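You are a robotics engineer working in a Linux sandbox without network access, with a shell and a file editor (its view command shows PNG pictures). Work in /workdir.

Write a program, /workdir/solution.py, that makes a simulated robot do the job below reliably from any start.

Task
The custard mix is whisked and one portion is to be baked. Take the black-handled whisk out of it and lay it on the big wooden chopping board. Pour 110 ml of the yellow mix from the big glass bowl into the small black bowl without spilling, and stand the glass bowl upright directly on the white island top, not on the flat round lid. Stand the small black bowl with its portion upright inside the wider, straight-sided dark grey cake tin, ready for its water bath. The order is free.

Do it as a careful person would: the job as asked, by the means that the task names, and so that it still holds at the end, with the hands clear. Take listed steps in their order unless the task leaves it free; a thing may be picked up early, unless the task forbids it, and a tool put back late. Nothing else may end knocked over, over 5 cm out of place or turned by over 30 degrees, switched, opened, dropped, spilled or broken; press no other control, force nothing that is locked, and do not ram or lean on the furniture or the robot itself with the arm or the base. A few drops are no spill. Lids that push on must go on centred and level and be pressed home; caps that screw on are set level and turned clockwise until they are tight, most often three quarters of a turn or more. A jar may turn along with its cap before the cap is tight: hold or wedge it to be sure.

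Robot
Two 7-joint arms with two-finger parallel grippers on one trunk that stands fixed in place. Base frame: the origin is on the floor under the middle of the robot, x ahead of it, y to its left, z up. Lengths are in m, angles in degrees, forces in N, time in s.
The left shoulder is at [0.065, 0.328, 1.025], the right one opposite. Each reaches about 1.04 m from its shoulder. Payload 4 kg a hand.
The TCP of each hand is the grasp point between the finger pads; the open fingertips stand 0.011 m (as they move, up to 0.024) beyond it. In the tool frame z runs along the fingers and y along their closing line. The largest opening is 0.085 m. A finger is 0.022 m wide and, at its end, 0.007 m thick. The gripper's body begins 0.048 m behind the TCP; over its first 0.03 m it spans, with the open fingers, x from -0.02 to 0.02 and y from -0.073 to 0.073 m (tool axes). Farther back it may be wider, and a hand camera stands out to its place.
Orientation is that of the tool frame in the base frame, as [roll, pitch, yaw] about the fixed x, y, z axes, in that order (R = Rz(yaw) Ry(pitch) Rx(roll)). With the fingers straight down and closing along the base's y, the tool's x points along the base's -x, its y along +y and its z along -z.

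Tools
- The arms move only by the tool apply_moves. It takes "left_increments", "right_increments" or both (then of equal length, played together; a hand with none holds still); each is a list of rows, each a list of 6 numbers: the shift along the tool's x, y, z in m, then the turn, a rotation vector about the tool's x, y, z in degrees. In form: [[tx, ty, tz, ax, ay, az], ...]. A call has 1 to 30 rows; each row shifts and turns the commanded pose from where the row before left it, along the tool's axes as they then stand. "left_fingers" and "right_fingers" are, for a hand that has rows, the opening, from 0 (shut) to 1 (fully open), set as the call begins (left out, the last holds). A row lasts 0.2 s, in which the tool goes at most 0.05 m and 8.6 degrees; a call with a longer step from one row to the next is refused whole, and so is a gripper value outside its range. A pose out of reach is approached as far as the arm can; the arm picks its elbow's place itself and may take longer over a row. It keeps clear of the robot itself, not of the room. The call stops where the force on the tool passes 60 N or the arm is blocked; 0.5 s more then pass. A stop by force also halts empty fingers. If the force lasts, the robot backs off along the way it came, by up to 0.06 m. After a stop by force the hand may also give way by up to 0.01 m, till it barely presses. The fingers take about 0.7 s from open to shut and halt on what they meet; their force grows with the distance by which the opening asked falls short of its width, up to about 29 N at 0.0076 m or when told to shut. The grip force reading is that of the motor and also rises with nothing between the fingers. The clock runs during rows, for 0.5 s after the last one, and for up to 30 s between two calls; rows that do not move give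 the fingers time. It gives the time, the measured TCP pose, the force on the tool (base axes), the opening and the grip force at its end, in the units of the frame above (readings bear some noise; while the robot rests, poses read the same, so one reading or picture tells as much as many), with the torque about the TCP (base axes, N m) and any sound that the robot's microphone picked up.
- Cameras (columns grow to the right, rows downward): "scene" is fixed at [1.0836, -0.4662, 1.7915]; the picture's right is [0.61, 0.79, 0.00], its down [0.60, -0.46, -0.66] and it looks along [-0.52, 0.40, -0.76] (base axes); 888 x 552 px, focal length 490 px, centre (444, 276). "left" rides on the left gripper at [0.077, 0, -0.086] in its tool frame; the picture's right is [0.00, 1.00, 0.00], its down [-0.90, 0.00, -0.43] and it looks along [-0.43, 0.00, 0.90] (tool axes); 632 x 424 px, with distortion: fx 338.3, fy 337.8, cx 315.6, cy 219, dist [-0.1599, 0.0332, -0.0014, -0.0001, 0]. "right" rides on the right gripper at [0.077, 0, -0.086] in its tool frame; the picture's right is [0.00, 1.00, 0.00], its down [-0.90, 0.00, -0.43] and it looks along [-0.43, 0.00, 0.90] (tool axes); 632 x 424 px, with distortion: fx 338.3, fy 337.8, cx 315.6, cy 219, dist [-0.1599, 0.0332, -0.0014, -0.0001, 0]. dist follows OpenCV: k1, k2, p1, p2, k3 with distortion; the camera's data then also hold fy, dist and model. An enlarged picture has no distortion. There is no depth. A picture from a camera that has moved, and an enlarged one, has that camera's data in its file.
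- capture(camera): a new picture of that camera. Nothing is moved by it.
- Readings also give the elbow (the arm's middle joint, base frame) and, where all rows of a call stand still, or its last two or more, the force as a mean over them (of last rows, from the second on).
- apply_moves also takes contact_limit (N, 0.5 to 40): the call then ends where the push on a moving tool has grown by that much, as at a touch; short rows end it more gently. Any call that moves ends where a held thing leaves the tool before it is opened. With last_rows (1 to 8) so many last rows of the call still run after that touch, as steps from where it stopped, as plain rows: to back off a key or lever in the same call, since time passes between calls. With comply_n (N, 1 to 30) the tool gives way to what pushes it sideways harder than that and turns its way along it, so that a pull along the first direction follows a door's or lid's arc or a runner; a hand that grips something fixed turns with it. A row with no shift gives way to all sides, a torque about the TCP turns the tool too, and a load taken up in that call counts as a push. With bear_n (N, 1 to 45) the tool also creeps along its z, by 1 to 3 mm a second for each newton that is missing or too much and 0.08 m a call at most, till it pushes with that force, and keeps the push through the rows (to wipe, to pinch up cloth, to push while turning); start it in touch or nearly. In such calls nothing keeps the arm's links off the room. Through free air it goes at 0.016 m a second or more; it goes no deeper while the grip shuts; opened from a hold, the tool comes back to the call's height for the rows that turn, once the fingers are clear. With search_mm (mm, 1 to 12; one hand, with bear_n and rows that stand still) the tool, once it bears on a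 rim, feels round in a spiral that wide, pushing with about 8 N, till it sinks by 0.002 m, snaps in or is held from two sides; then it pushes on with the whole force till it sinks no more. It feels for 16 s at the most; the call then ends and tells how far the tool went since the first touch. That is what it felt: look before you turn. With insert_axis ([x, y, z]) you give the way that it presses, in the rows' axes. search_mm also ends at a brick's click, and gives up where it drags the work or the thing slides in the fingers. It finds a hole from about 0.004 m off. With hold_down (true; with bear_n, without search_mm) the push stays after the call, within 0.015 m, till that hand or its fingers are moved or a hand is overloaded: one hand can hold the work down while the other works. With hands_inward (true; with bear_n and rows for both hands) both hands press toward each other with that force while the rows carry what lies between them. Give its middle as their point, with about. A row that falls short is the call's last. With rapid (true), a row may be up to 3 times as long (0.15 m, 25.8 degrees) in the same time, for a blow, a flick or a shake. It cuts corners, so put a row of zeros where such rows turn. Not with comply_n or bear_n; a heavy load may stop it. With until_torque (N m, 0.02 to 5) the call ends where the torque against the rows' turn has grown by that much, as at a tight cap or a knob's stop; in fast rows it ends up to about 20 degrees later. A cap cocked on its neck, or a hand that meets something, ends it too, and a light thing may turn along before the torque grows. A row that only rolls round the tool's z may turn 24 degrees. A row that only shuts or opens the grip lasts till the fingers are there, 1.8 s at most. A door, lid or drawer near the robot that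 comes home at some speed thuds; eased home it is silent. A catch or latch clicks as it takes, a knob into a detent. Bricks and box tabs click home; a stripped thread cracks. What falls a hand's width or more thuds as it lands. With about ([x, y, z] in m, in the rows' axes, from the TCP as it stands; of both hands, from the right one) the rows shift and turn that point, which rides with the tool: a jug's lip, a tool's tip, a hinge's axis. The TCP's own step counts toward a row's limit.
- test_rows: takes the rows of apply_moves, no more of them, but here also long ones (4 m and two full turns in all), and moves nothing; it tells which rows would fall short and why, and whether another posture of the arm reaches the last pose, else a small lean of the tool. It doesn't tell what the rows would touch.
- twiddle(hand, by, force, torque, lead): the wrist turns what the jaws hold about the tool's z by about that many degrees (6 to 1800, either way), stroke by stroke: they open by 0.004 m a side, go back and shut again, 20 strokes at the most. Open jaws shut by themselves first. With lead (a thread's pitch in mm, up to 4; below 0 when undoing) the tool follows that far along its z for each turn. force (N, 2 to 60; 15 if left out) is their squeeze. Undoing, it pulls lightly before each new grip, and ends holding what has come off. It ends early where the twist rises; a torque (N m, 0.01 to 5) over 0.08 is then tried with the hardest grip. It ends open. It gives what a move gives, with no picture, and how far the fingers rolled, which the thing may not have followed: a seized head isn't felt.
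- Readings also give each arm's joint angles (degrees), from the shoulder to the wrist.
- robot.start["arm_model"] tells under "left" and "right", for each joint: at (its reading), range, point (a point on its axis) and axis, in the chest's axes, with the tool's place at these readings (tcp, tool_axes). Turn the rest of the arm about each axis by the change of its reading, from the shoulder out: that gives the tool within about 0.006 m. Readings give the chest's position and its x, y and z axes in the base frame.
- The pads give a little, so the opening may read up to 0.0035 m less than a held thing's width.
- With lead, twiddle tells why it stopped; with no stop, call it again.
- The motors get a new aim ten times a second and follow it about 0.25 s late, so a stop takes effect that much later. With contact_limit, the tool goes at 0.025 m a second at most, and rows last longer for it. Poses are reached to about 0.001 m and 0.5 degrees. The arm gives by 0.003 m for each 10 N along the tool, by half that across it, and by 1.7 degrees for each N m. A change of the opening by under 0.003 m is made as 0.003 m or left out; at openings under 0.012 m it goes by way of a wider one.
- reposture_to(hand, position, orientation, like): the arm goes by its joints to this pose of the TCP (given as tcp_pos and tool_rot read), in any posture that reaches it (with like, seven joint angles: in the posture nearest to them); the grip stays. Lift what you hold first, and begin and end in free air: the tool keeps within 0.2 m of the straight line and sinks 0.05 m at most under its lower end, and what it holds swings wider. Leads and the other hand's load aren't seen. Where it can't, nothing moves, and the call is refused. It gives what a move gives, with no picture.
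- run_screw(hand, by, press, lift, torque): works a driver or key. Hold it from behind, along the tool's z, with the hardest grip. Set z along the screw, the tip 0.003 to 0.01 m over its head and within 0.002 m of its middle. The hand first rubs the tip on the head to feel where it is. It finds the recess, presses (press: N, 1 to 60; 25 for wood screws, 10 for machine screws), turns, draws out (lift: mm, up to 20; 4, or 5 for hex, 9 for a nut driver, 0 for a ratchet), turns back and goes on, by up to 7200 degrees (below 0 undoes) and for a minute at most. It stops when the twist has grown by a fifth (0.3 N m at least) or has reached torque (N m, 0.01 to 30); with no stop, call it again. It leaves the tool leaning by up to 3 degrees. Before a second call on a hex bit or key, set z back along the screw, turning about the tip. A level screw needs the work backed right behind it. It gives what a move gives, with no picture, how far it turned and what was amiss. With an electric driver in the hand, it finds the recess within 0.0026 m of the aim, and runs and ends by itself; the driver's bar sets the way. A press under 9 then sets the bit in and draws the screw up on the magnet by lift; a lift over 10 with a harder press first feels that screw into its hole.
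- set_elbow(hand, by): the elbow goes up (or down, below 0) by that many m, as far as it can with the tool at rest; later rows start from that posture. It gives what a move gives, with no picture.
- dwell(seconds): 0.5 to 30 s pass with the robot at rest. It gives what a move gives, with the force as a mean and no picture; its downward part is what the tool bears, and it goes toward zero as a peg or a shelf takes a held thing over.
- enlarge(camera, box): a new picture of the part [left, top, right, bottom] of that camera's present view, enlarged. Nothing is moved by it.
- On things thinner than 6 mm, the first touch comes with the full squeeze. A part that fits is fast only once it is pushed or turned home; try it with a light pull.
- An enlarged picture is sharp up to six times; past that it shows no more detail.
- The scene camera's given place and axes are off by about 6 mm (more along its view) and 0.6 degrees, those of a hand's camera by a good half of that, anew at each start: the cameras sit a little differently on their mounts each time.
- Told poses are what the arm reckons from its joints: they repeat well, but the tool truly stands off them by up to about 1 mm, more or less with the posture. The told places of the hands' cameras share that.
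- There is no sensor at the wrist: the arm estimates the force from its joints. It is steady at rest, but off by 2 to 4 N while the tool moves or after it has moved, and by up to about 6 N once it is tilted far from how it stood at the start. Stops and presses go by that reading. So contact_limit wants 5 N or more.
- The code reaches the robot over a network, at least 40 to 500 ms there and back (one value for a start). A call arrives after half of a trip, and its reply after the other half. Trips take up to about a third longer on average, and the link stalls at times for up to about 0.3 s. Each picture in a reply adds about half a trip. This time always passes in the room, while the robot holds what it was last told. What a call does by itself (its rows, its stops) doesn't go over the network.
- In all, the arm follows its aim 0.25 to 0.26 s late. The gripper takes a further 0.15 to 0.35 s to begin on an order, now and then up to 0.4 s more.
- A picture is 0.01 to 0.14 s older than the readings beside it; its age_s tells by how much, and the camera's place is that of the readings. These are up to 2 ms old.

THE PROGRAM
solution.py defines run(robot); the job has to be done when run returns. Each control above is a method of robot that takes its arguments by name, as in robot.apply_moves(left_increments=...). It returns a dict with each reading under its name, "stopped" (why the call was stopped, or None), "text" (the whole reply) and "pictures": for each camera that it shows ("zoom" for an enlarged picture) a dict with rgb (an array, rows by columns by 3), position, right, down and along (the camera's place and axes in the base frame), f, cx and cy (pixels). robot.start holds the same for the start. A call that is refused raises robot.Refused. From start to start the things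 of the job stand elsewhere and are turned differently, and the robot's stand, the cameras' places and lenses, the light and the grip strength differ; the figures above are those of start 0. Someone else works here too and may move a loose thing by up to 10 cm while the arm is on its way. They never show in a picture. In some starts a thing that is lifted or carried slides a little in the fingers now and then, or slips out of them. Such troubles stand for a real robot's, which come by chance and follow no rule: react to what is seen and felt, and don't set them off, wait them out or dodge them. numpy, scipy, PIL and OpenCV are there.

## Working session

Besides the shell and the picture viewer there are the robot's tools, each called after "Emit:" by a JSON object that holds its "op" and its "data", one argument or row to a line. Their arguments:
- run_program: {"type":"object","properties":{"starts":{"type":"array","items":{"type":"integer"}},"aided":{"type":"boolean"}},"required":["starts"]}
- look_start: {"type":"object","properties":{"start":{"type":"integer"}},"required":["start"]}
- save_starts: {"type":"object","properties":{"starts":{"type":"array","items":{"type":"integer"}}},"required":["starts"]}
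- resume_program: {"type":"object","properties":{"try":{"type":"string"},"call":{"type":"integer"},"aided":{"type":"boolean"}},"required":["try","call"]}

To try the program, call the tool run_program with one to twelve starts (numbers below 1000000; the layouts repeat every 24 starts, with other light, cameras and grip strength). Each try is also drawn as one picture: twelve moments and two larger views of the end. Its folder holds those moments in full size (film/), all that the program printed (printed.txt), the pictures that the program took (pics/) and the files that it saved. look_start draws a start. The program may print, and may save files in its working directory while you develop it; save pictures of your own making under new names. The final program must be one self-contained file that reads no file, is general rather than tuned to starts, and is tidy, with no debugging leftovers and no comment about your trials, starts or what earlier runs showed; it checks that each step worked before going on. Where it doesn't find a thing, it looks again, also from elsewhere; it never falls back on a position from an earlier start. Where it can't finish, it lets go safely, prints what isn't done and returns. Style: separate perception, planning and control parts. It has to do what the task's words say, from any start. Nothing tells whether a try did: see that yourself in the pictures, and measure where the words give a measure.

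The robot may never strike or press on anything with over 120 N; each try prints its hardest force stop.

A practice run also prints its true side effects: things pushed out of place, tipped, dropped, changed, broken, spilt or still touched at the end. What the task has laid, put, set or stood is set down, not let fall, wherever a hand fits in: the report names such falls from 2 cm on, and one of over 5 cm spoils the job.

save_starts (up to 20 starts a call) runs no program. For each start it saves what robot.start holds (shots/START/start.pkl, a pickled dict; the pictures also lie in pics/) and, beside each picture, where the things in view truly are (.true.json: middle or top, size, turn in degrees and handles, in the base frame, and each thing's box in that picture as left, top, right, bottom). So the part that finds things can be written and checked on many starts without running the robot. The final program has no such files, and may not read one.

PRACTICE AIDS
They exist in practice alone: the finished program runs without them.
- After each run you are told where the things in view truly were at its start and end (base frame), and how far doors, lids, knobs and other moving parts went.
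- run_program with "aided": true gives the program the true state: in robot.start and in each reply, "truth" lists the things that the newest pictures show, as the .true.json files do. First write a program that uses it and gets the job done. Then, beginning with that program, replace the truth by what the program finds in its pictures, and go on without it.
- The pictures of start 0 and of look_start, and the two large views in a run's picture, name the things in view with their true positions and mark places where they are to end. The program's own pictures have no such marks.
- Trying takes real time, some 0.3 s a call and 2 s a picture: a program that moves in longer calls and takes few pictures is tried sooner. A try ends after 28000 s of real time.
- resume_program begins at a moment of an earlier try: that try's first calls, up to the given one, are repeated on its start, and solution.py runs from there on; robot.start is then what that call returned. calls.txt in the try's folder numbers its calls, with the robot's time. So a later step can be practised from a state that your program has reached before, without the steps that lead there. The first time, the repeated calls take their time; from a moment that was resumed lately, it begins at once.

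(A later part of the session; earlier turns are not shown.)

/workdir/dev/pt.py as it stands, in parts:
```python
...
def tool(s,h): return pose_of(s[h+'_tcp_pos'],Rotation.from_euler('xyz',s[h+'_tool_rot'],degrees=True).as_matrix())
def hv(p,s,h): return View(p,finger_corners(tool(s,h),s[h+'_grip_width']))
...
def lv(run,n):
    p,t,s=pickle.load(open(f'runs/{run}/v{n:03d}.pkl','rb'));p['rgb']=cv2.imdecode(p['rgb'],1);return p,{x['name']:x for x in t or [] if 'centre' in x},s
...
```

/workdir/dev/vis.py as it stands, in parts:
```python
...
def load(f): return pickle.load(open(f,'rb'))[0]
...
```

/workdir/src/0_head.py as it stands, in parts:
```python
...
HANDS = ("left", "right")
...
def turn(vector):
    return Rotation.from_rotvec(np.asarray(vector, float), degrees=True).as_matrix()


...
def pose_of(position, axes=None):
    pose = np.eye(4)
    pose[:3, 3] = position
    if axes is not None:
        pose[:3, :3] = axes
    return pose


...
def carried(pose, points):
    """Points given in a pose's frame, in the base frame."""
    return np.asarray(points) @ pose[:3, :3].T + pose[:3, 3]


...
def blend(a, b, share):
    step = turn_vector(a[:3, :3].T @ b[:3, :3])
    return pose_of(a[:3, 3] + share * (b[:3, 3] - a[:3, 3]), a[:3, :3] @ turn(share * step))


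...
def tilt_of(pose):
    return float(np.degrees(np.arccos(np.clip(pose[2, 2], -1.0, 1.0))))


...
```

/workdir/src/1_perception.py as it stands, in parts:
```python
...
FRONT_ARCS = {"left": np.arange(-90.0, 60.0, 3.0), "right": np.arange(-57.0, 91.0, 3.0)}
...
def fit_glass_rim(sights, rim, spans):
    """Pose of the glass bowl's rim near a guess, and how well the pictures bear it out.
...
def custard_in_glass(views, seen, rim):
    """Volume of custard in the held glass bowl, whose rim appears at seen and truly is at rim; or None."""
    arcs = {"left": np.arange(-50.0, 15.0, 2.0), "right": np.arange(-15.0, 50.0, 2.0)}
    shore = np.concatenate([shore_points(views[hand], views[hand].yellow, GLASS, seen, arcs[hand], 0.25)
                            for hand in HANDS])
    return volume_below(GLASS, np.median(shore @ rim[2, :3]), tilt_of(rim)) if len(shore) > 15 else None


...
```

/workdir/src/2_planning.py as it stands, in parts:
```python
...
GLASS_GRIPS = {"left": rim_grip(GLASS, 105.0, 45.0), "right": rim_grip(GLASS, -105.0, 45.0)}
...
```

```bash
cd /workdir; python3 dev/t16.py; cut -c1-215 runs/009_start6/log.txt | sed -n 1,400p
```

```text
0 | scene 0.96 [-6 10] 0.73 [2 7] | left 0.24 [-46  42] 0.12 [-76  30] | right 0.51 [ -6 -30] 0.27 [-5  1]
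1 | scene 0.98 [-14  -6] 0.84 [-10  -8] | left 0.27 [-14  18] 0.21 [ 0 -1] | right 0.59 [-14 -38] 0.32 [-2 -4]
2 | scene 0.77 [ 18 -22] 0.66 [  8 -32] | left 0.51 [-14  10] 0.33 [-13  -1] | right 0.69 [ -6 -14] 0.64 [ 3 -3]
3 | scene 0.95 [-6 26] 0.70 [-4 20] | left 0.32 [-6 18] 0.35 [-7 -1] | right 0.81 [  2 -14] 0.59 [-5  1]
4 | scene 0.72 [ 2 10] 0.58 [3 7] | left 0.23 [-46  26] 0.09 [-31  -4] | right 0.53 [ -6 -30] 0.32 [-3  0]
5 | scene 0.92 [10 -6] 0.70 [ 9 -3] | left 0.24 [ 2 10] 0.11 [-12   0] | right 0.76 [ 18 -14] 0.34 [6 3]
6 | scene 0.91 [-14  10] 0.78 [-7  6] | left 0.50 [-6 18] 0.36 [-8 -3] | right 0.85 [ 2 -6] 0.62 [ 0 -2]
7 | scene 0.92 [-22  18] 0.66 [-16  16] | left 0.25 [-6 10] 0.23 [-9  4] | right 0.51 [  2 -22] 0.29 [-2  2]
8 | scene 0.80 [-14 -22] 0.61 [-10  -4] | left 0.49 [10 10] 0.36 [-3 -1] | right 0.66 [ 26 -14] 0.51 [6 0]
9 | scene 0.78 [-14   2] 0.53 [-7 -2] | left 0.35 [-22  18] 0.19 [-11  -2] | right 0.46 [-14 -22] 0.27 [-7  5]
10 | scene 0.86 [ -6 -22] 0.60 [ -5 -16] | left 0.37 [ 2 10] 0.20 [-11  -7] | right 0.73 [ 18 -22] 0.29 [ 5 -2]
11 | scene 0.93 [-6 -6] 0.65 [  4 -16] | left 0.31 [-14  10] 0.19 [-7 14] | right 0.87 [ 10 -14] 0.61 [ 0 -2]
009_start0 left [ 7.7 -7.  -6.2] 1.00
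009_start0 right [ 4.3  4.5 -0.8] 1.26
   42 in hand [ 7.  -1.1 -2.7] [-1.  -0.3  0. ] err [ 8.7 -1.6 -1.6] tilt 1.2 1 sup 0.77 vol 471.68450679003774 0.37s
   45 in hand [ 6.1  0.2 -2.1] [-1.7  0.9  0. ] err [ 8.1 -1.  -1.4] tilt 2.7 3 sup 0.67 vol 478.475394646685 0.32s
   48 in hand [ 1.3 -3.3 -5.4] [-1.6  3.7  0. ] err [ 4.5 -3.2 -1.3] tilt 18.1 19 sup 0.82 vol 499.6796272378433 0.30s
009_start6 left [2.9 0.7 0. ] 0.99
009_start6 right [2.4 2.9 8.7] 1.22
   42 in hand [ 2.5  0.7 -3. ] [-0.2  1.3  0. ] err [ 4.7  1.6 -2.7] tilt 1.1 2 sup 0.77 vol 577.7777437226202 0.31s
   45 in hand [  1.7  -0.6 -10.4] [-4.2  4.4  0.1] err [ 4.9  2.5 -1.6] tilt 6.9 7 sup 0.68 vol 608.5435405146533 0.30s
   48 in hand [ 6.5  2.1 -7.9] [-3.9  6.8 -0.1] err [4.  9.2 0.5] tilt 12.1 10 sup 0.68 vol 526.6566524771654 0.31s
   54 in hand [ -2.3  -2.6 -14.4] [-4.9  9.7  0. ] err [2.4 1.9 2.4] tilt 3.4 4 sup 0.59 vol 598.7533921691397 0.42s
009_start6 left [ 7.9 -3.1 -4.5] 1.12
009_start6 right [4.6 3.2 7.8] 1.25
   80 in hand [ 5.1  0.4 -1.2] [-0.3  3.3  0. ] err [6.  0.7 3.4] tilt 2.7 1 sup 0.90 vol 547.5014281465333 0.31s
   83 in hand [6.1 1.8 0. ] [-1.4  4.   0. ] err [7.1 1.3 3.1] tilt 4.7 2 sup 0.72 vol 510.44873114106485 0.32s
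   86 in hand [ 6.5  0.9 -8. ] [-1.3  5.5  0. ] err [ 6.2  4.8 -2.7] tilt 17.7 17 sup 0.77 vol 603.4237486056657 0.32s
   96 in hand [ 5.   1.  -8.3] [-1.1  7.8  0. ] err [7.1 1.5 1.5] tilt 5.5 4 sup 0.78 vol 564.977322167008 0.37s
      TRUTH whisk [0.472, 0.028, 0.999] 29 [[0.395, 0.013, 1.042]]
      TRUTH glass mixing bowl [0.547, 0.038, 0.96] 0
      TRUTH black bowl [0.348, 0.252, 0.945] 0
      TRUTH cake tin_top [0.64, 0.31, 0.914]
      TRUTH bowl lid [0.532, 0.036, 0.915] 0
      TRUTH chopping board [0.512, -0.322, 0.935] 0
      TRUTH cake tin [0.64, 0.31, 0.947] 0
      spot_custard -> ([0.54  0.044 0.95 ], 0.925) [0.55s]
      fit_standing_glass -> ([0.54  0.043 0.913], 0.458) [0.12s]
      spot_dark_vessel black bowl -> ([0.348 0.244 0.91 ], 0.964) [0.46s]
      fit_dark_rim black bowl -> (P[0.345 0.251 0.98 ] r[0. 0. 0.], 0.667) [0.04s]
      spot_dark_vessel cake tin -> ([0.636 0.316 0.91 ], 0.986) [0.47s]
      fit_dark_rim cake tin -> (P[0.634 0.317 0.984] r[0. 0. 0.], 0.940) [0.02s]
      find_board -> P[ 0.508 -0.32   0.96 ] r[ 0.  0. -3.] [1.37s]
  1    6.7 apply_ l n5 [0.3801, 0.3784, 1.2187] F[1, -2, -1] w0.0851 J[97, -13, 87, 74, 13, 107, 174]  
  2   15.7 repost l n0 [0.38, 0.3795, 1.1906] F[1, -3, -1] w0.0851 J[-13, -16, 2, 98, -6, 74, 15]  
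  3   17.6 apply_ r n6 [0.3799, -0.2604, 1.2213] F[0, 0, -2] w0.0851 J[-14, 4, -28, 70, 2, 106, 166]  
  4   27.9 repost r n0 [0.3797, -0.2599, 1.1902] F[2, 0, -1] w0.0851 J[13, -15, -4, 98, 6, 74, -18]  
  5   29.6 apply_ l n1 [0.3806, 0.3807, 1.1889] F[0, -3, -1] w0.0851 J[-13, -16, 1, 99, -5, 73, 14]  
  6   31.3 apply_ r n2 [0.3968, -0.3222, 1.15] F[-1, -2, 0] w0.0000 J[12, -19, 7, 110, 5, 59, -6]  
  7        capture right  (['stopped', 'text', 'taken', 'truth', 'pictures'], 'taken')
      find_board -> P[ 0.521 -0.314  0.96 ] r[0. 0. 0.] [0.43s]
  8   34.8 apply_ r n8 [0.2957, -0.051, 1.1494] F[0, -1, 0] w0.0000 J[20, -12, -36, 103, 11, 62, -37]  
  9        capture right  
 10   37.0 apply_ r n4 [0.2999, 0.063, 1.1511] F[2, 0, -2] w0.0000 J[27, 7, -51, 90, 30, 68, -57]  
 11        capture right  
      find_whisk -> ([0.399 0.019 1.046], [ 0.864  0.176 -0.472]) [0.11s]
      lies_on -> False [0.00s]
 12   39.8 apply_ r n7 [0.4168, 0.0219, 1.096] F[0, 0, -2] w0.0639 J[23, 32, -42, 62, 21, 93, -48]  
 13        capture right  
      handle_is_at -> True [0.02s]
 14   43.3 apply_ r n6 [0.4172, 0.022, 1.0392] F[1, 1, -1] w0.0637 J[21, 32, -42, 72, 21, 83, -49]  
 15   45.9 apply_ r n5 [0.417, 0.0222, 1.0397] F[0, 1, -1] w0.0253 J[21, 32, -42, 71, 21, 83, -49]  
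      TRUTH whisk [0.469, 0.033, 0.999] 29 [[0.392, 0.017, 1.041]]
 16   51.1 apply_ r n21 [0.4167, 0.0225, 1.1299] F[0, -1, -4] w0.0253 J[26, 12, -39, 90, 36, 64, -63]  
      TRUTH whisk [0.482, 0.036, 1.124] 10 [[0.394, 0.018, 1.117]]
 17   53.9 apply_ r n10 [0.4828, -0.2596, 1.1284] F[1, -1, -1] w0.0253 J[13, 12, -23, 88, 36, 83, -96]  
      TRUTH whisk [0.521, -0.314, 1.122] 10 [[0.47, -0.241, 1.116]]
 18        capture right  
      find_board -> P[ 0.516 -0.32   0.96 ] r[0. 0. 0.] [0.33s]
 19   56.7 apply_ r n6 [0.4831, -0.2581, 1.0081] F[3, -2, -2] w0.0253 J[15, 17, -21, 104, 42, 67, -110]  
      TRUTH whisk [0.522, -0.313, 1.001] 10 [[0.47, -0.239, 0.995]]
 20   59.0 apply_ r n14 [0.4829, -0.2583, 0.9943] F[2, -3, -1] w0.0253 J[16, 18, -20, 105, 43, 65, -112] ["stopped in row 8 (right hand): the force on the tool changed by as much as was asked; the commanded pose now
      TRUTH whisk [0.522, -0.313, 0.983] 8 [[0.47, -0.24, 0.977]]
 21   61.2 apply_ r n5 [0.4829, -0.2583, 0.9943] F[3, -3, -2] w0.0515 J[16, 18, -20, 105, 43, 65, -112]  
      TRUTH whisk [0.519, -0.315, 0.983] 4 [[0.469, -0.241, 0.977]]
 22   62.9 apply_ r n4 [0.4616, -0.2273, 1.0538] F[1, -3, -3] w0.0515 J[20, 14, -22, 98, 39, 76, -109]  
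 23   66.1 apply_ r n12 [0.3552, -0.2939, 1.1506] F[1, 0, 0] w0.0000 J[22, -24, 6, 112, 10, 62, -14]  
 24        capture right  
 25   68.0 apply_ r n3 [0.3574, -0.1879, 1.1497] F[0, 1, 0] w0.0000 J[23, -18, -8, 109, 9, 62, -23]  
 26        capture right  
      find_whisk -> ([ 0.472 -0.239  0.979], [ 0.578 -0.814  0.054]) [0.12s]
      lies_on -> True [0.00s]
 27   70.2 apply_ r n4 [0.3798, -0.2608, 1.1902] F[1, 0, -2] w0.0000 J[19, -16, 0, 98, 8, 73, -20]  
 28   72.0 apply_ l n5 [0.5225, 0.3175, 1.1497] F[2, -1, 0] w0.0000 J[-9, 0, -10, 95, 0, 55, 0]  
 29        capture left  
      spot_dark_vessel cake tin -> ([0.646 0.312 0.91 ], 0.882) [0.08s]
      fit_dark_rim cake tin -> (P[0.642 0.311 0.984] r[0. 0. 0.], 0.608) [0.03s]
 30   73.7 apply_ r n1 [0.3799, -0.2603, 1.19] F[2, -1, -2] w0.0000 J[19, -15, -1, 98, 8, 74, -21]  
 31   77.0 apply_ l n9 [0.2358, 0.2657, 1.1512] F[2, -1, -1] w0.0000 J[-4, -42, -9, 116, -8, 75, 4]  
 32        capture left  
      spot_dark_vessel black bowl -> ([0.349 0.247 0.91 ], 0.929) [0.08s]
      fit_dark_rim black bowl -> (P[0.351 0.254 0.98 ] r[0. 0. 0.], 0.775) [0.03s]
      pouring_heading -> 30.000 [0.05s]
 33   80.2 apply_ l n5 [0.3789, 0.38, 1.1893] F[2, -2, -3] w0.0000 J[-5, -16, 6, 99, -3, 73, 12]  
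 34   83.1 apply_ r n7 [0.4345, 0.0066, 1.1503] F[2, -1, -1] w0.0000 J[32, 8, -22, 87, 22, 62, -41]  
 35        capture right  
      spot_custard -> ([0.552 0.048 0.95 ], 0.777) [0.06s]
      fit_standing_glass -> ([0.553 0.042 0.913], 0.400) [0.12s]
      glass_heading -> 0.000 [0.02s]
 36   88.1 apply_ l n10 [0.5207, 0.162, 1.0414] F[2, -2, -2] w0.0380 J[-4, 7, -40, 123, 76, 28, -121] r n10 [0.5215, -0.0767, 1.0409] F[2, -1, -3] w0.0380 J[40, 12, -7, 116, 70, 34, -123]  
 37        capture left  
      spot_custard -> ([ 0.583 -0.088  0.95 ], 0.304) [0.04s]
 38        capture right  
      spot_custard -> ([0.575 0.04  0.95 ], 0.456) [0.03s]
      fit_standing_glass -> ([0.559 0.047 0.913], 0.392) [0.11s]
 39   91.0 apply_ l n1 [0.527, 0.1661, 1.0412] F[-1, -2, -3] w0.0380 J[-4, 7, -40, 123, 77, 27, -120] r n1 [0.5266, -0.072, 1.0404] F[1, -2, -3] w0.0380 J[40, 13, -7, 114, 69, 35, -123]  
 40   93.8 apply_ l n6 [0.5313, 0.15, 0.9937] F[-1, -3, -2] w0.0380 J[2, 16, -38, 126, 96, 33, -142] r n6 [0.5312, -0.0561, 0.9926] F[2, -2, -1] w0.0380 J[43, 19, -5, 116, 81, 33, -138]  
 41   96.2 apply_ l n5 [0.5311, 0.1506, 0.9942] F[0, 2, -3] w0.0076 J[1, 15, -38, 127, 100, 32, -145] r n5 [0.5316, -0.0561, 0.9923] F[4, -3, -4] w0.0071 J[42, 18, -5, 117, 83, 32, -139]  
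      TRUTH glass mixing bowl [0.554, 0.046, 0.961] 2
 42        capture left  
 43        capture right  
      fit_held_glass -> (P[0.556 0.042 1.006] r[ 2.1 -2.6  0. ], 0.389) [0.17s]
 44  100.1 apply_ l n10 [0.5312, 0.1534, 1.0876] F[-2, 4, -10] w0.0071 J[-6, 4, -41, 116, 57, 29, -100] r n10 [0.5317, -0.0611, 1.0866] F[4, -7, -12] w0.0071 J[38, 11, -10, 106, 56, 41, -107]  
      TRUTH glass mixing bowl [0.552, 0.039, 1.045] 7
      TRUTH bowl lid [0.531, 0.036, 0.915] 0
 45        capture left  
 46        capture right  
      fit_held_glass -> (P[0.551 0.042 1.095] r[0.5 4.5 0.1], 0.302) [0.10s]
      custard_in_glass -> 648.246 [0.02s]
      pouring_heading -> 30.000 [0.02s]
 47  108.0 apply_ l n30 [0.1666, 0.2716, 1.0946] F[-4, 1, -7] w0.0071 J[12, -48, -42, 126, 12, 79, -98] r n30 [0.2733, 0.0852, 1.087] F[7, -6, -12] w0.0071 J[56, 3, -28, 112, 49, 46, -107]  
      TRUTH glass mixing bowl [0.238, 0.181, 1.047] 10
 48        capture left  
 49        capture right  
      fit_held_glass -> (P[0.241 0.18  1.102] r[-1.2 11.2 29.8], 0.421) [0.16s]
      custard_in_glass -> 583.034 [0.02s]
 50        capture left  
      spot_dark_vessel black bowl -> ([0.481 0.312 0.91 ], 0.347) [0.06s]
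 51        capture right  
      spot_dark_vessel black bowl -> ([0.369 0.296 0.91 ], 0.320) [0.06s]
 52  112.8 apply_ l n9 [0.1676, 0.2722, 1.0916] F[-5, 2, -6] w0.0071 J[6, -55, -53, 130, 15, 75, -103] r n9 [0.277, 0.0871, 1.0832] F[9, -6, -11] w0.0071 J[62, 5, -30, 123, 78, 48, -140]  
      TRUTH glass mixing bowl [0.248, 0.188, 1.048] 5
 53  119.6 apply_ l n30 [0.5387, 0.1621, 1.0914] F[-2, 4, -9] w0.0053 J[-75, -17, -93, 122, 55, 6, -101] r n30 [0.5417, -0.0575, 1.0827] F[4, -10, -10] w0.0071 J[40, 13, -11, 113, 81, 41, -135]  
      TRUTH glass mixing bowl [0.564, 0.045, 1.04] 4
 54        capture left  
 55        capture right  
      fit_held_glass -> (P[0.55  0.054 1.083] r[-1.9 -6.4 -0.2], 0.421) [0.14s]
      custard_in_glass -> 827.952 [0.02s]
 56        capture scene  
 57        capture left  
 58        capture right  
      glass_heading -> 0.000 [0.01s]
      glass_heading -> 0.000 [0.01s]
 59  128.0 apply_ l n23 [0.7586, 0.0847, 1.1156] F[-1, 5, -9] w0.0053 J[-138, -33, -152, 74, 14, 28, -54] r n23 [0.7595, -0.1331, 1.091] F[3, -7, -11] w0.0071 J[10, 29, -17, 84, 55, 25, -90]  
      TRUTH glass mixing bowl [0.779, -0.028, 1.055] 3
 60  130.3 apply_ l n8 [0.7576, 0.0839, 1.0402] F[-2, 4, -8] w0.0053 J[-134, -38, -148, 82, 13, 16, -57] r n8 [0.7584, -0.134, 1.0161] F[4, -6, -8] w0.0071 J[23, 32, 4, 92, 71, 11, -113]  
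      TRUTH glass mixing bowl [0.778, -0.029, 0.979] 3
 61  134.4 apply_ l n20 [0.7585, 0.0849, 1.0172] F[-1, -2, -3] w0.0053 J[-133, -40, -145, 86, 12, 11, -59] r n20 [0.7614, -0.1336, 0.9948] F[2, -2, -8] w0.0069 J[44, 38, 36, 95, 78, -6, -131] ["stopped in row 16 (le
      TRUTH glass mixing bowl [0.782, -0.028, 0.958] 2
      lower -> True [0.08s]
 62  136.8 apply_ l n5 [0.7585, 0.085, 1.0176] F[0, -3, -2] w0.0380 J[-133, -40, -145, 85, 12, 12, -59] r n5 [0.7605, -0.1338, 0.994] F[1, -2, 0] w0.0389 J[43, 38, 36, 95, 78, -6, -131]  
      TRUTH glass mixing bowl [0.781, -0.029, 0.957] 0
 63  139.6 apply_ l n6 [0.7551, 0.1004, 1.0645] F[2, -4, -3] w0.0380 J[-135, -35, -147, 83, 12, 16, -55] r n6 [0.7534, -0.1378, 1.0437] F[2, -3, 1] w0.0389 J[20, 29, 0, 93, 70, 12, -110]  
 64  143.8 apply_ r n13 [0.3806, -0.2609, 1.1872] F[3, -2, -1] w0.0389 J[-22, -18, -26, 98, -6, 73, -4]  
 65  147.6 apply_ l n11 [0.531, 0.3126, 1.1498] F[2, -2, -2] w0.0000 J[-143, -2, -141, 94, -4, 55, 4]  
 66        capture left  
      spot_dark_vessel cake tin -> ([0.646 0.307 0.91 ], 0.887) [0.08s]
      fit_dark_rim cake tin -> (P[0.642 0.312 0.984] r[0. 0. 0.], 0.625) [0.04s]
 67  149.9 apply_ r n1 [0.3793, -0.2599, 1.1901] F[2, -2, -2] w0.0389 J[-22, -17, -26, 97, -6, 74, -4]  
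 68  152.9 apply_ l n9 [0.2406, 0.2706, 1.1499] F[0, -2, -2] w0.0000 J[-128, 38, -176, 117, 22, 78, -41]  
 69        capture left  
      spot_dark_vessel black bowl -> ([0.355 0.258 0.91 ], 0.950) [0.07s]
      fit_dark_rim black bowl -> (P[0.35  0.252 0.98 ] r[0. 0. 0.], 0.733) [0.03s]
      pouring_heading -> 30.000 [0.05s]
 70  156.2 apply_ l n6 [0.3802, 0.379, 1.1899] F[0, -2, -2] w0.0000 J[-114, 33, -139, 101, 30, 75, -17]  
 71  163.4 repost l n0 [0.3801, 0.3794, 1.1901] F[1, -3, -1] w0.0000 J[-15, -16, 0, 98, -6, 73, 16]  
 72  166.0 apply_ r n8 [0.5989, -0.0534, 1.1508] F[2, -1, -2] w0.0000 J[0, 18, -47, 88, 49, 47, -54]  
 73        capture right  
      spot_custard -> ([ 0.792 -0.02   0.95 ], 0.883) [0.05s]
      fit_standing_glass -> ([ 0.789 -0.021  0.913], 0.692) [0.11s]
      glass_heading -> 0.000 [0.01s]
 74  171.2 apply_ l n15 [0.7583, 0.0999, 1.0414] F[0, -3, -3] w0.0380 J[23, 33, -3, 81, 43, 26, -80] r n15 [0.7565, -0.1413, 1.0403] F[1, -1, -1] w0.0380 J[4, 34, -27, 84, 64, 31, -92]  
 75        capture left  
      spot_custard -> ([ 0.819 -0.047  0.95 ], 0.362) [0.04s]
      fit_standing_glass -> ([ 0.782 -0.03   0.913], 0.308) [0.11s]
 76        capture right  
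      spot_custard -> ([ 0.811 -0.031  0.95 ], 0.453) [0.04s]
      fit_standing_glass -> ([ 0.791 -0.019  0.913], 0.400) [0.13s]
 77  173.6 apply_ l n1 [0.7559, 0.0957, 1.0413] F[1, -3, -2] w0.0380 J[24, 33, -3, 81, 43, 26, -81] r n1 [0.7542, -0.1449, 1.0403] F[1, 0, -1] w0.0380 J[4, 33, -26, 85, 65, 30, -92]  
 78  176.4 apply_ l n6 [0.7602, 0.0797, 0.9944] F[0, -3, -3] w0.0380 J[28, 37, 2, 83, 48, 21, -90] r n6 [0.7581, -0.1293, 0.9928] F[2, -3, 1] w0.0380 J[10, 37, -20, 88, 73, 26, -104]  
 79  178.8 apply_ l n5 [0.7609, 0.0801, 0.9946] F[3, 0, -4] w0.0076 J[27, 37, 2, 84, 49, 18, -89] r n5 [0.7595, -0.1307, 0.9923] F[1, -6, -1] w0.0071 J[9, 36, -20, 88, 74, 24, -104]  
      TRUTH glass mixing bowl [0.782, -0.026, 0.957] 1
 80        capture left  
 81        capture right  
      fit_held_glass -> (P[ 0.79  -0.028  0.998] r[-0.9  0.5  0. ], 0.468) [0.24s]
 82  182.8 apply_ l n10 [0.7591, 0.0813, 1.0873] F[0, 0, -10] w0.0076 J[20, 32, -10, 74, 38, 34, -72] r n10 [0.7585, -0.1298, 1.0859] F[2, -4, -10] w0.0071 J[1, 33, -33, 78, 57, 37, -80]  
      TRUTH glass mixing bowl [0.78, -0.025, 1.05] 2
 83        capture left  
      TRUTH glass mixing bowl [0.779, -0.025, 1.051] 2
 84        capture right  
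      fit_held_glass -> (P[ 0.789 -0.026  1.091] r[-1.4  1.8 -0. ], 0.468) [0.14s]
      custard_in_glass -> 577.514 [0.02s]
      pouring_heading -> 30.000 [0.04s]
 85  190.7 apply_ l n30 [0.1638, 0.2652, 1.0938] F[-4, 7, -8] w0.0060 J[46, -31, -33, 124, 20, 88, -128] r n30 [0.2707, 0.0816, 1.0897] F[8, -7, -10] w0.0069 J[25, 7, -58, 106, 41, 52, -95]  
      TRUTH glass mixing bowl [0.228, 0.178, 1.049] 17
 86        capture left  
 87        capture right  
      fit_held_glass -> (P[0.239 0.185 1.087] r[-4.8 14.7 29.9], 0.460) [0.15s]
      custard_in_glass -> 876.460 [0.02s]
 88        capture left  
      spot_dark_vessel black bowl -> ([0.344 0.262 0.91 ], 0.357) [0.06s]
 89        capture right  
      spot_dark_vessel black bowl -> ([0.36  0.262 0.91 ], 0.433) [0.06s]
      fit_dark_rim black bowl -> (P[0.354 0.264 0.98 ] r[0. 0. 0.], 0.457) [0.02s]
 90  194.4 apply_ l n3 [0.1703, 0.278, 1.0833] F[-4, 4, -7] w0.0060 J[46, -32, -33, 127, 21, 87, -130] r n3 [0.2776, 0.0948, 1.0792] F[7, -8, -10] w0.0069 J[29, 10, -56, 107, 48, 51, -103]  
      TRUTH glass mixing bowl [0.236, 0.192, 1.039] 16
 91        enlarge right [101, 58, 276, 253] 
      fit_dark_rim black bowl -> (P[0.353 0.262 0.982] r[0. 0. 0.], 0.378) [0.05s]
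      custard_in_black_bowl -> ([0.353 0.262 0.91 ], False, None) [0.07s]
 92        enlarge left [344, 54, 519, 247] 
      fit_dark_rim black bowl -> (P[0.354 0.264 0.98 ] r[0. 0. 0.], 0.000) [0.03s]
      custard_in_black_bowl -> None [0.03s]
 93        enlarge right [101, 58, 276, 253] 
      fit_dark_rim black bowl -> (P[0.352 0.261 0.983] r[0. 0. 0.], 0.378) [0.04s]
      custard_in_black_bowl -> ([0.352 0.261 0.91 ], False, None) [0.06s]
 94  198.6 apply_ l n9 [0.1709, 0.2781, 1.0942] F[-3, 4, -8] w0.0060 J[40, -29, -50, 129, 25, 90, -140] r n9 [0.279, 0.095, 1.0899] F[6, -7, -10] w0.0069 J[37, 7, -53, 116, 68, 49, -124]  
      TRUTH glass mixing bowl [0.244, 0.196, 1.054] 3
 95  205.3 apply_ l n30 [0.7635, 0.0789, 1.0953] F[-2, 2, -10] w0.0055 J[15, 33, -21, 75, 56, 36, -86] r n30 [0.7652, -0.134, 1.0886] F[3, -5, -10] w0.0069 J[2, 33, -33, 79, 62, 36, -87]  
      TRUTH glass mixing bowl [0.785, -0.029, 1.052] 4
 96        capture left  
      TRUTH glass mixing bowl [0.785, -0.029, 1.051] 4
 97        capture right  
      fit_held_glass -> (P[ 0.797 -0.03   1.092] r[-0.8  4.4 -0. ], 0.524) [0.25s]
      custard_in_glass -> 586.180 [0.02s]
 98        capture scene  
 99        capture left  
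100        capture right  
      glass_heading -> 0.000 [0.01s]
      glass_heading -> 0.000 [0.01s]
101  210.0 apply_ l n4 [0.7565, 0.0817, 1.095] F[-2, 0, -10] w0.0055 J[18, 31, -16, 81, 63, 30, -96] r n4 [0.7579, -0.1313, 1.0893] F[5, -4, -10] w0.0069 J[5, 31, -28, 85, 70, 32, -98]  
      TRUTH glass mixing bowl [0.78, -0.026, 1.053] 1
102  212.4 apply_ l n8 [0.7564, 0.0819, 1.0207] F[-3, -1, -9] w0.0055 J[25, 34, -4, 89, 79, 21, -117] r n8 [0.7581, -0.1315, 1.0151] F[7, -6, -10] w0.0069 J[11, 34, -18, 92, 89, 25, -120]  
      TRUTH glass mixing bowl [0.78, -0.026, 0.979] 1
103  216.1 apply_ l n20 [0.757, 0.0806, 0.9994] F[1, -1, -8] w0.0055 J[27, 36, -1, 90, 89, 20, -128] r n20 [0.7594, -0.1327, 0.9926] F[2, -4, -4] w0.0069 J[12, 36, -17, 94, 99, 24, -131] ["stopped in row 14 (right h
      TRUTH glass mixing bowl [0.781, -0.027, 0.957] 0
      lower -> True [0.04s]
104  219.0 apply_ l n5 [0.7575, 0.0811, 0.999] F[0, -3, -2] w0.0380 J[27, 36, -1, 90, 87, 21, -127] r n5 [0.7589, -0.1326, 0.9926] F[2, -1, 1] w0.0389 J[12, 36, -17, 94, 98, 24, -130]  
105  221.9 apply_ l n6 [0.7529, 0.0966, 1.046] F[1, -2, -4] w0.0380 J[22, 32, -7, 88, 74, 24, -110] r n6 [0.7466, -0.1414, 1.0475] F[2, -2, -2] w0.0389 J[11, 30, -18, 93, 86, 26, -118]  
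106  226.5 apply_ l n15 [0.3796, 0.3798, 1.1892] F[1, -3, -2] w0.0380 J[19, -39, 18, 125, 14, 38, -28]  
107  229.9 repost l n0 [0.3803, 0.3801, 1.1901] F[1, -1, -2] w0.0380 J[-14, -16, 1, 98, -6, 73, 15]  
108  232.6 apply_ r n8 [0.6119, -0.06, 1.1499] F[2, 0, -2] w0.0000 J[0, 19, -47, 87, 49, 47, -53]  
109        capture right  
      spot_custard -> ([ 0.79 -0.02  0.95], 0.930) [0.06s]
      fit_standing_glass -> ([ 0.789 -0.019  0.913], 0.592) [0.13s]
110  236.1 apply_ r n9 [0.3804, -0.2595, 1.1896] F[1, -2, -2] w0.0000 J[-26, -18, -28, 97, -8, 73, -2]  
111  238.7 apply_ l n5 [0.5304, 0.3142, 1.15] F[1, -3, -3] w0.0000 J[-8, 1, -11, 94, 1, 55, -1]  
112        capture left  
      spot_dark_vessel cake tin -> ([0.646 0.308 0.91 ], 0.882) [0.08s]
      fit_dark_rim cake tin -> (P[0.643 0.31  0.984] r[0. 0. 0.], 0.617) [0.04s]
113  240.3 apply_ r n1 [0.3798, -0.2602, 1.1895] F[1, -2, -2] w0.0000 J[-26, -18, -28, 97, -7, 74, -2]  
114  243.7 apply_ l n8 [0.244, 0.2758, 1.1503] F[1, -4, -1] w0.0000 J[-5, -41, -8, 116, -8, 74, 5]  
115        capture left  
      spot_dark_vessel black bowl -> ([0.35  0.252 0.91 ], 0.873) [0.08s]
      fit_dark_rim black bowl -> (P[0.351 0.254 0.98 ] r[0. 0. 0.], 0.783) [0.03s]
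116  245.3 apply_ r n1 [0.3803, -0.2597, 1.1904] F[0, -3, -1] w0.0000 J[-26, -18, -28, 97, -8, 74, -2]  
117  247.7 apply_ l n8 [0.3603, 0.3267, 1.0261] F[0, -1, -3] w0.0320 J[4, -14, 22, 128, -22, 48, 35]  
118        capture left  
      spot_dark_vessel black bowl -> ([0.357 0.252 0.91 ], 0.717) [0.06s]
      fit_dark_rim black bowl -> (P[0.349 0.254 0.98 ] r[0. 0. 0.], 0.444) [0.04s]
119  249.3 apply_ l n1 [0.3592, 0.3272, 1.0266] F[0, -1, -3] w0.0320 J[4, -14, 22, 129, -22, 48, 35]  
120  252.1 apply_ l n6 [0.3575, 0.316, 0.9775] F[2, -2, -3] w0.0320 J[7, -10, 24, 136, -29, 38, 42]  
121  254.5 apply_ l n5 [0.3573, 0.3156, 0.9783] F[2, 0, 0] w0.0028 J[7, -10, 24, 136, -29, 38, 43]  
      TRUTH black bowl [0.355, 0.257, 0.946] 0
122  257.6 apply_ l n11 [0.357, 0.3154, 1.0777] F[2, -1, -6] w0.0028 J[3, -18, 16, 121, -18, 57, 25]  
      TRUTH black bowl [0.355, 0.258, 1.044] 2
123  261.4 apply_ l n14 [0.4739, 0.3757, 1.0775] F[0, -2, -6] w0.0028 J[2, 0, 24, 107, -25, 56, 31]  
      TRUTH black bowl [0.479, 0.318, 1.044] 1
124        capture left  
      spot_dark_vessel cake tin -> ([0.629 0.312 0.91 ], 0.491) [0.06s]
      fit_dark_rim cake tin -> (P[0.642 0.313 0.984] r[0. 0. 0.], 0.215) [0.03s]
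125  266.1 apply_ l n17 [0.6436, 0.3728, 1.0769] F[2, -4, -6] w0.0028 J[1, 23, 22, 80, -32, 62, 27]  
      TRUTH black bowl [0.649, 0.314, 1.036] 2
126  267.5 apply_ l n3 [0.6441, 0.3729, 1.0607] F[-1, -2, -6] w0.0028 J[1, 23, 21, 82, -33, 59, 29]  
      TRUTH black bowl [0.649, 0.314, 1.02] 2
127  272.3 apply_ l n30 [0.6438, 0.3729, 0.9888] F[1, -1, -5] w0.0028 J[-2, 27, 18, 91, -38, 49, 36] ["stopped in row 19 (left hand): the force on the tool changed by as much as was asked; the commanded pose now lie
      TRUTH black bowl [0.649, 0.313, 0.95] 1
      lower -> True [0.04s]
128  274.8 apply_ l n5 [0.6438, 0.3727, 0.989] F[2, -2, -4] w0.0320 J[-1, 27, 18, 90, -37, 49, 36]  
      TRUTH black bowl [0.649, 0.314, 0.949] 0
129  277.3 apply_ l n5 [0.6435, 0.3836, 1.0371] F[1, -2, -4] w0.0320 J[-2, 24, 20, 85, -34, 56, 32]  
130  278.3 apply_ r n1 [0.3803, -0.2605, 1.1907] F[-1, -2, -1] w0.0000 J[-26, -18, -28, 97, -7, 74, -2]  
131  280.5 apply_ l n7 [0.5313, 0.3128, 1.1505] F[2, -3, -2] w0.0000 J[19, 0, 17, 96, 1, 54, -1]  
132        capture left  
133  282.9 apply_ l n5 [0.3795, 0.3799, 1.1914] F[1, 0, -2] w0.0000 J[18, -18, 20, 99, 5, 74, 2]  
134  283.9 apply_ r n1 [0.3799, -0.26, 1.1903] F[0, -3, -1] w0.0000 J[-26, -18, -28, 97, -8, 74, -2]  
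```

```bash
cd /workdir; cat > dev/t17.py <<'E'
exec(open('dev/pt.py').read());exec(open('src/2_planning.py').read())
np.set_printoptions(precision=1)
def mm(x): return (np.asarray(x)*1e3).round(1)
cases=(('009_start0',37,(42,45,48)),('009_start6',37,(42,45,48,54)),('009_start6',75,(80,83,86,96)))
C={(r,n+k):lv(r,n+k) for r,p,hs in cases for n in (p,*hs) for k in (0,1)}
for BEAD in [(r,z) for r in (.112,.114,.1155,.117,.119) for z in (-.003,-.001,.001)]:
  E0=[];E1=[];TT=[];SU=[];VO=[]
  for run,pre,held in cases:
    V={};R={};off={}
    for k,h in enumerate(HANDS):
        p,T,s=C[run,pre+k];V[h]=hv(p,s,h);g=np.array(T['glass mixing bowl']['centre']);true=pose_of(g+[0,0,.0445])
        R[h],su=fit_glass_rim([(V[h],FRONT_ARCS[h])],pose_of(true[:3,3]+[.008,-.006,0]),(.022,.022,.01,0,0))
        E0.append([*mm(R[h][:3,3]-true[:3,3])*[1,1-2*k,1],su*100])
    m=np.append((R['left'][:2,3]+R['right'][:2,3])/2,true[2,3])
    for h in HANDS: off[h]=tool(s,h)[:3,:3].T@(m-R[h][:3,3])
    for n in held:
        for k,h in enumerate(HANDS):
            p,T,s=C[run,n+k];V[h]=hv(p,s,h);V[h].origin=V[h].origin+tool(s,h)[:3,:3]@off[h]
        nom=blend(*[tool(s,h)@np.linalg.inv(GLASS_GRIPS[h]) for h in HANDS],.5)
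        r,su=fit_glass_rim([(V[h],FRONT_ARCS[h]) for h in HANDS],nom@pose_of([0,0,-.004],turn([0,2,0])),(.009,.004,.009,5,7))
        t=T['glass mixing bowl']
        E1.append([*mm(r[:3,:3].T@(carried(r,[0,0,-.0445])-t['centre'])),tilt_of(r)-t['tilt'],su*100]);VO.append(custard_in_glass(V,r,r) or 0)
  print(BEAD,'pre',np.mean(E0,0),np.std(E0,0),'held',np.mean(E1,0),np.std(E1,0),np.round(VO).astype(int))
E
python3 dev/t17.py
```

```text
(0.112, -0.003) pre [  5.5  -1.5   4.3 114.2] [ 2.6  2.9  6.  12.3] held [ 6.3  1.   1.1  1.  74.4] [2.1 2.1 2.3 1.2 7.7] [390 433 450 545 513 438 539 513 469 573 534]
(0.112, -0.001) pre [  4.6  -0.6   3.  114.1] [ 2.2  2.2  5.9 11.5] held [ 5.5  0.8  0.4  0.7 74.5] [1.8 2.1 2.3 1.2 7.5] [459 434 511 568 568 477 554 558 536 606 568]
(0.112, 0.001) pre [  3.1   0.1   2.3 113. ] [ 2.5  1.8  4.5 12.3] held [ 3.7  1.7  1.   0.9 74.2] [2.5 1.5 2.7 1.2 8. ] [416 433 537 588 624 534 554 584 560 619 606]
(0.114, -0.003) pre [  3.8  -2.6   3.9 113.9] [ 2.7  1.4  4.8 12.9] held [ 5.   1.4  1.2  0.7 74.3] [2.2 1.6 2.6 1.4 8.1] [384 467 492 534 558 475 569 522 482 582 523]
(0.114, -0.001) pre [  5.   -3.3   0.8 114.1] [ 2.1  2.3  5.7 11.2] held [ 6.3  1.   0.7  0.5 74.2] [1.8 2.3 2.1 1.2 8.1] [472 478 500 578 609 527 599 548 510 603 565]
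(0.114, 0.001) pre [  3.3  -2.4   0.1 113.3] [ 2.5  1.6  4.6 12.2] held [ 4.6  1.4  0.6  0.3 74.5] [2.6 1.7 2.4 1.1 7.9] [439 500 562 605 647 593 610 590 561 666 620]
(0.1155, -0.003) pre [  3.7  -4.3   2.4 113.2] [ 2.5  1.6  4.4 12. ] held [ 5.8  2.   1.8  0.8 74.9] [2.5 1.4 2.5 1.  7.4] [369 467 454 545 540 483 521 558 502 581 544]
(0.1155, -0.001) pre [  3.6  -4.    0.5 113. ] [ 2.1  1.5  4.5 12.3] held [ 5.4  1.8  1.4  0.7 75.1] [2.1 1.4 2.6 1.1 7.2] [404 478 481 577 612 509 555 551 555 666 616]
(0.1155, 0.001) pre [  3.6  -4.   -1.5 113.1] [ 2.5  1.3  4.6 12.4] held [ 5.2  1.8  1.3  0.6 75. ] [2.2 1.5 2.6 1.  7.4] [449 481 513 599 624 596 586 602 557 681 620]
(0.117, -0.003) pre [  4.3  -6.2   0.6 113.1] [ 2.3  1.5  5.  12.5] held [ 5.9  1.5  1.8  0.4 74.5] [2.1 2.  2.5 1.2 7.5] [391 481 500 575 577 519 534 577 520 588 553]
(0.117, -0.001) pre [  4.3  -6.1  -1.4 113.1] [ 2.3  1.6  4.5 12.8] held [ 5.9  1.8  1.7  0.5 74.9] [2.2 1.7 2.5 1.2 7.5] [418 511 536 604 605 550 587 593 539 635 579]
(0.117, 0.001) pre [  4.5  -6.3  -3.5 112.8] [ 2.4  1.3  4.6 12.3] held [ 5.9  1.5  1.9  0.6 74.6] [2.2 1.5 3.1 1.4 7.4] [448 554 565 603 638 539 578 621 559 675 615]
(0.119, -0.003) pre [  4.1  -8.2  -1.3 112.5] [ 2.5  1.7  4.1 12.2] held [ 6.9  2.1  2.   0.4 74.6] [2.7 1.7 2.6 1.  7.4] [405 458 494 604 605 519 506 565 554 607 591]
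(0.119, -0.001) pre [  4.6  -8.5  -3.6 113. ] [ 1.9  1.6  4.5 12.1] held [ 6.5  1.6  2.3  0.4 74.5] [2.2 1.8 3.  1.3 7.5] [421 533 539 623 634 535 539 583 573 668 626]
(0.119, 0.001) pre [  4.   -8.   -5.1 111.9] [ 2.1  1.5  4.2 12.7] held [ 6.   1.6  1.6  0.2 75. ] [2.2 1.6 2.5 1.1 7.8] [467 553 583 625 653 580 597 644 611 720 660]
```

```bash
cd /workdir; grep -E "apply_|repost" runs/009_start0/log.txt | cut -c1-230 | sed -n 14,50p; cat runs/009_start0/calls.txt | sed -n 30,56p | cut -c1-200
```

```text
 19   54.1 apply_ r n6 [0.57, -0.3726, 1.0117] F[0, 2, -1] w0.0264 J[-40, 25, -25, 93, -24, 55, 83]  
 20   57.2 apply_ r n14 [0.57, -0.373, 0.9862] F[0, 1, 1] w0.0264 J[-40, 27, -25, 96, -25, 51, 85] ["stopped in row 12 (right hand): the force on the tool changed by as much as was asked; the commanded pose now lies on the row's l
 21   59.6 apply_ r n5 [0.57, -0.373, 0.9862] F[0, 1, 1] w0.0511 J[-40, 27, -25, 96, -25, 51, 85]  
 22   61.1 apply_ r n4 [0.5467, -0.402, 1.045] F[-1, 1, -1] w0.0511 J[-45, 22, -24, 91, -25, 62, 86]  
 23   64.3 apply_ r n12 [0.4412, -0.4482, 1.1506] F[0, 0, 0] w0.0000 J[-48, -9, -20, 102, -15, 59, 25]  
 25   66.0 apply_ r n3 [0.44, -0.3412, 1.1497] F[0, 0, 0] w0.0000 J[-45, -14, -30, 105, -16, 59, 18]  
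 27   68.1 apply_ r n4 [0.3799, -0.2595, 1.1904] F[-2, -1, 0] w0.0000 J[-43, -22, -35, 97, -16, 75, 8]  
 28   70.1 apply_ l n6 [0.5671, 0.3149, 1.1497] F[-3, 1, 1] w0.0000 J[-10, -2, -11, 106, 0, 31, -2]  
 30   71.7 apply_ r n1 [0.3801, -0.2599, 1.1903] F[-2, 0, 0] w0.0000 J[-43, -21, -36, 97, -15, 76, 7]  
 31   73.9 apply_ l n7 [0.3541, 0.2746, 1.1498] F[-2, -1, 2] w0.0000 J[-6, -24, -11, 112, -5, 61, 0]  
 33   76.0 apply_ l n4 [0.3805, 0.3805, 1.19] F[0, -1, 2] w0.0000 J[-7, -16, 5, 98, -4, 74, 13]  
 34   78.9 apply_ r n9 [0.5442, 0.0132, 1.1495] F[0, 0, 0] w0.0000 J[-103, -31, -109, 71, -31, 67, 3]  
 36   82.7 apply_ l n12 [0.6185, 0.1583, 1.0395] F[-2, 0, 0] w0.0379 J[31, 15, 7, 110, 58, 17, -100] r n12 [0.6175, -0.0818, 1.0405] F[-1, 0, 0] w0.0379 J[-101, -36, -109, 102, -48, 21, -10]  
 39   84.6 apply_ l n1 [0.6185, 0.16, 1.0394] F[-2, 1, 1] w0.0379 J[31, 15, 7, 111, 58, 17, -100] r n1 [0.6175, -0.0785, 1.041] F[-1, 0, 0] w0.0379 J[-101, -36, -109, 102, -48, 22, -11]  
 40   87.3 apply_ l n6 [0.6224, 0.1451, 0.9926] F[-2, 0, 2] w0.0379 J[44, 21, 21, 114, 79, 10, -125] r n6 [0.6221, -0.0625, 0.9928] F[-1, 0, 1] w0.0379 J[-105, -39, -118, 104, -54, 14, -8]  
 41   89.6 apply_ l n5 [0.6227, 0.1449, 0.9943] F[-2, 2, 3] w0.0067 J[44, 21, 23, 114, 83, 7, -127] r n5 [0.6225, -0.064, 0.9931] F[0, -4, 0] w0.0072 J[-107, -37, -121, 105, -54, 13, -5]  
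 44   93.3 apply_ l n10 [0.622, 0.1451, 1.0852] F[-4, 2, -6] w0.0072 J[25, 13, -1, 104, 43, 24, -82] r n10 [0.6213, -0.064, 1.0879] F[2, -3, -9] w0.0067 J[-99, -36, -102, 94, -43, 32, -17]  
 47  101.4 apply_ l n30 [0.3092, 0.3717, 1.0932] F[-2, 6, -4] w0.0065 J[25, -38, 21, 128, 14, 54, -33] r n30 [0.3109, 0.1604, 1.0939] F[2, -7, -9] w0.0067 J[-75, -31, -134, 74, 9, 68, -92]  
 52  104.8 apply_ l n3 [0.3213, 0.3661, 1.0863] F[-1, 6, -4] w0.0065 J[25, -34, 20, 127, 14, 54, -33] r n3 [0.3202, 0.155, 1.0794] F[0, -6, -10] w0.0067 J[-77, -30, -134, 77, 6, 64, -90]  
 55  111.0 apply_ l n14 [0.3214, 0.3669, 1.0917] F[-4, 7, -2] w0.0048 J[18, -48, 15, 143, 21, 32, -37] r n14 [0.3254, 0.1525, 1.0836] F[1, -6, -9] w0.0065 J[-80, -27, -156, 88, 46, 62, -125]  
 56  118.0 apply_ l n30 [0.6286, 0.1446, 1.0896] F[-5, 6, -4] w0.0043 J[-119, -18, -134, 107, 20, 10, -63] r n30 [0.6291, -0.071, 1.0767] F[1, -4, -7] w0.0072 J[-125, -21, -150, 100, 38, 19, -88]  
 57  120.4 apply_ l n5 [0.629, 0.1415, 1.0933] F[-1, 0, 2] w0.0379 J[-116, -18, -132, 106, 21, 12, -64] r n5 [0.6286, -0.0658, 1.0803] F[-1, 1, 0] w0.0379 J[-123, -21, -149, 100, 40, 18, -89]  
 58  122.5 apply_ l n6 [0.6252, 0.1577, 1.1404] F[-2, 0, 1] w0.0379 J[-120, -12, -136, 102, 23, 19, -62] r n6 [0.6226, -0.0734, 1.1363] F[-1, 0, 0] w0.0379 J[-122, -16, -149, 98, 39, 23, -84]  
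 59  125.2 apply_ l n10 [0.3809, 0.3807, 1.1908] F[0, 1, 2] w0.0379 J[-120, 47, -154, 123, 54, 58, -68]  
 60  133.2 repost l n0 [0.3797, 0.3801, 1.1899] F[-1, 1, 3] w0.0379 J[-15, -16, 0, 99, -7, 73, 16]  
 61  135.8 apply_ r n9 [0.38, -0.2606, 1.1901] F[-1, 1, 1] w0.0379 J[-111, 35, -164, 124, 57, 59, -93]  
 62  143.8 repost r n0 [0.3803, -0.2597, 1.1904] F[0, 1, -1] w0.0379 J[13, -15, -5, 98, 7, 74, -18]  
30 71.7 s apply_moves
31 73.9 s apply_moves
32 74.1 s capture
33 76.0 s apply_moves
34 78.9 s apply_moves
35 79.1 s capture
36 82.7 s apply_moves
37 82.9 s capture
38 83.3 s capture
39 84.6 s apply_moves
40 87.3 s apply_moves
41 89.6 s apply_moves
42 89.9 s capture
43 90.3 s capture
44 93.3 s apply_moves
45 93.6 s capture
46 94.0 s capture
47 101.4 s apply_moves
48 101.7 s capture
49 102.1 s capture
50 102.6 s capture
51 103.1 s capture
52 104.8 s apply_moves
53 105.0 s enlarge
54 105.4 s enlarge
55 111.0 s apply_moves
56 118.0 s apply_moves
```

```bash
cd /workdir; ls runs/009_start0 | head -50; cat dev/t15.py | head -40; python3 - <<'E'
import pickle
s=pickle.load(open('shots/0/start.pkl','rb'))
print(s['arm_model']['left'])
E
```

```text
calls.txt
film
film.png
log.txt
pics
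printed.txt
solution.py
v007.pkl
v009.pkl
v011.pkl
v013.pkl
v018.pkl
v024.pkl
v026.pkl
v029.pkl
v032.pkl
v035.pkl
v037.pkl
v038.pkl
v042.pkl
v043.pkl
v045.pkl
v046.pkl
v048.pkl
v049.pkl
v050.pkl
v051.pkl
v053.pkl
v054.pkl
exec(open('dev/pt.py').read());exec(open('src/2_planning.py').read())
s=pickle.load(open('shots/0/start.pkl','rb'));arms={h:Arm(s,h) for h in HANDS}
t=time.time()
for st in(38,46):
  print(st,'   y=',*['%4.0f'%(y*100) for y in np.arange(.10,.44,.04)])
  for x in np.arange(.34,.63,.04):
    print('x %.2f  '%x,*['%4s'%(lambda h:'-' if h is None else int(h))(pouring_heading(arms,np.array([x,y,TOP]),st)) for y in np.arange(.10,.44,.04)])
print(time.time()-t)
for x in np.arange(.45,1.0,.07):
    print('x %.2f  '%x,*['%4s'%(lambda h:'-' if h is None else int(h))(glass_heading(arms,np.array([x,y,TOP]))) for y in np.arange(-.3,.35,.1)],'|',*['%4s'%(lambda p:'-' if p is None else round(tilt_of(p@np.diag([1,-1,-1,1]))))(viewpoint(arms['left'],np.array([x,y,TOP+.05]))) for y in np.arange(-.1,.55,.1)])
{'at': [110.12, -21.1, 68.68, 75.26, 21.14, 111.35, 145.19], 'range': [[-175.0, 175.0], [-126.0, 126.0], [-175.0, 175.0], [2.0, 145.0], [-175.0, 175.0], [-117.0, 117.0], [-175.0, 175.0]], 'point': [[0.06, 0.33, -0.1284], [0.065, 0.3282, 0.0], [0.0971, 0.3971, 0.1963], [0.1191, 0.4638, 0.3947], [0.2744, 0.3485, 0.4727], [0.3552, 0.292, 0.5112], [0.3552, 0.292, 0.3438]], 'axis': [[0.0, 0.0, -1.0], [0.939, -0.344, 0.0], [0.1239, 0.3381, 0.9329], [0.6404, 0.691, -0.3354], [0.7646, -0.5319, 0.3639], [0.5709, 0.821, 0.0006], [0.0002, 0.0006, -1.0]], 'slides': [False, False, False, False, False, False, False], 'tcp': [0.3552, 0.2921, 0.2017], 'tool_axes': [[-1.0, 0.0001, -0.0002], [0.0001, 1.0, 0.0006], [0.0002, 0.0006, -1.0]]}
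```

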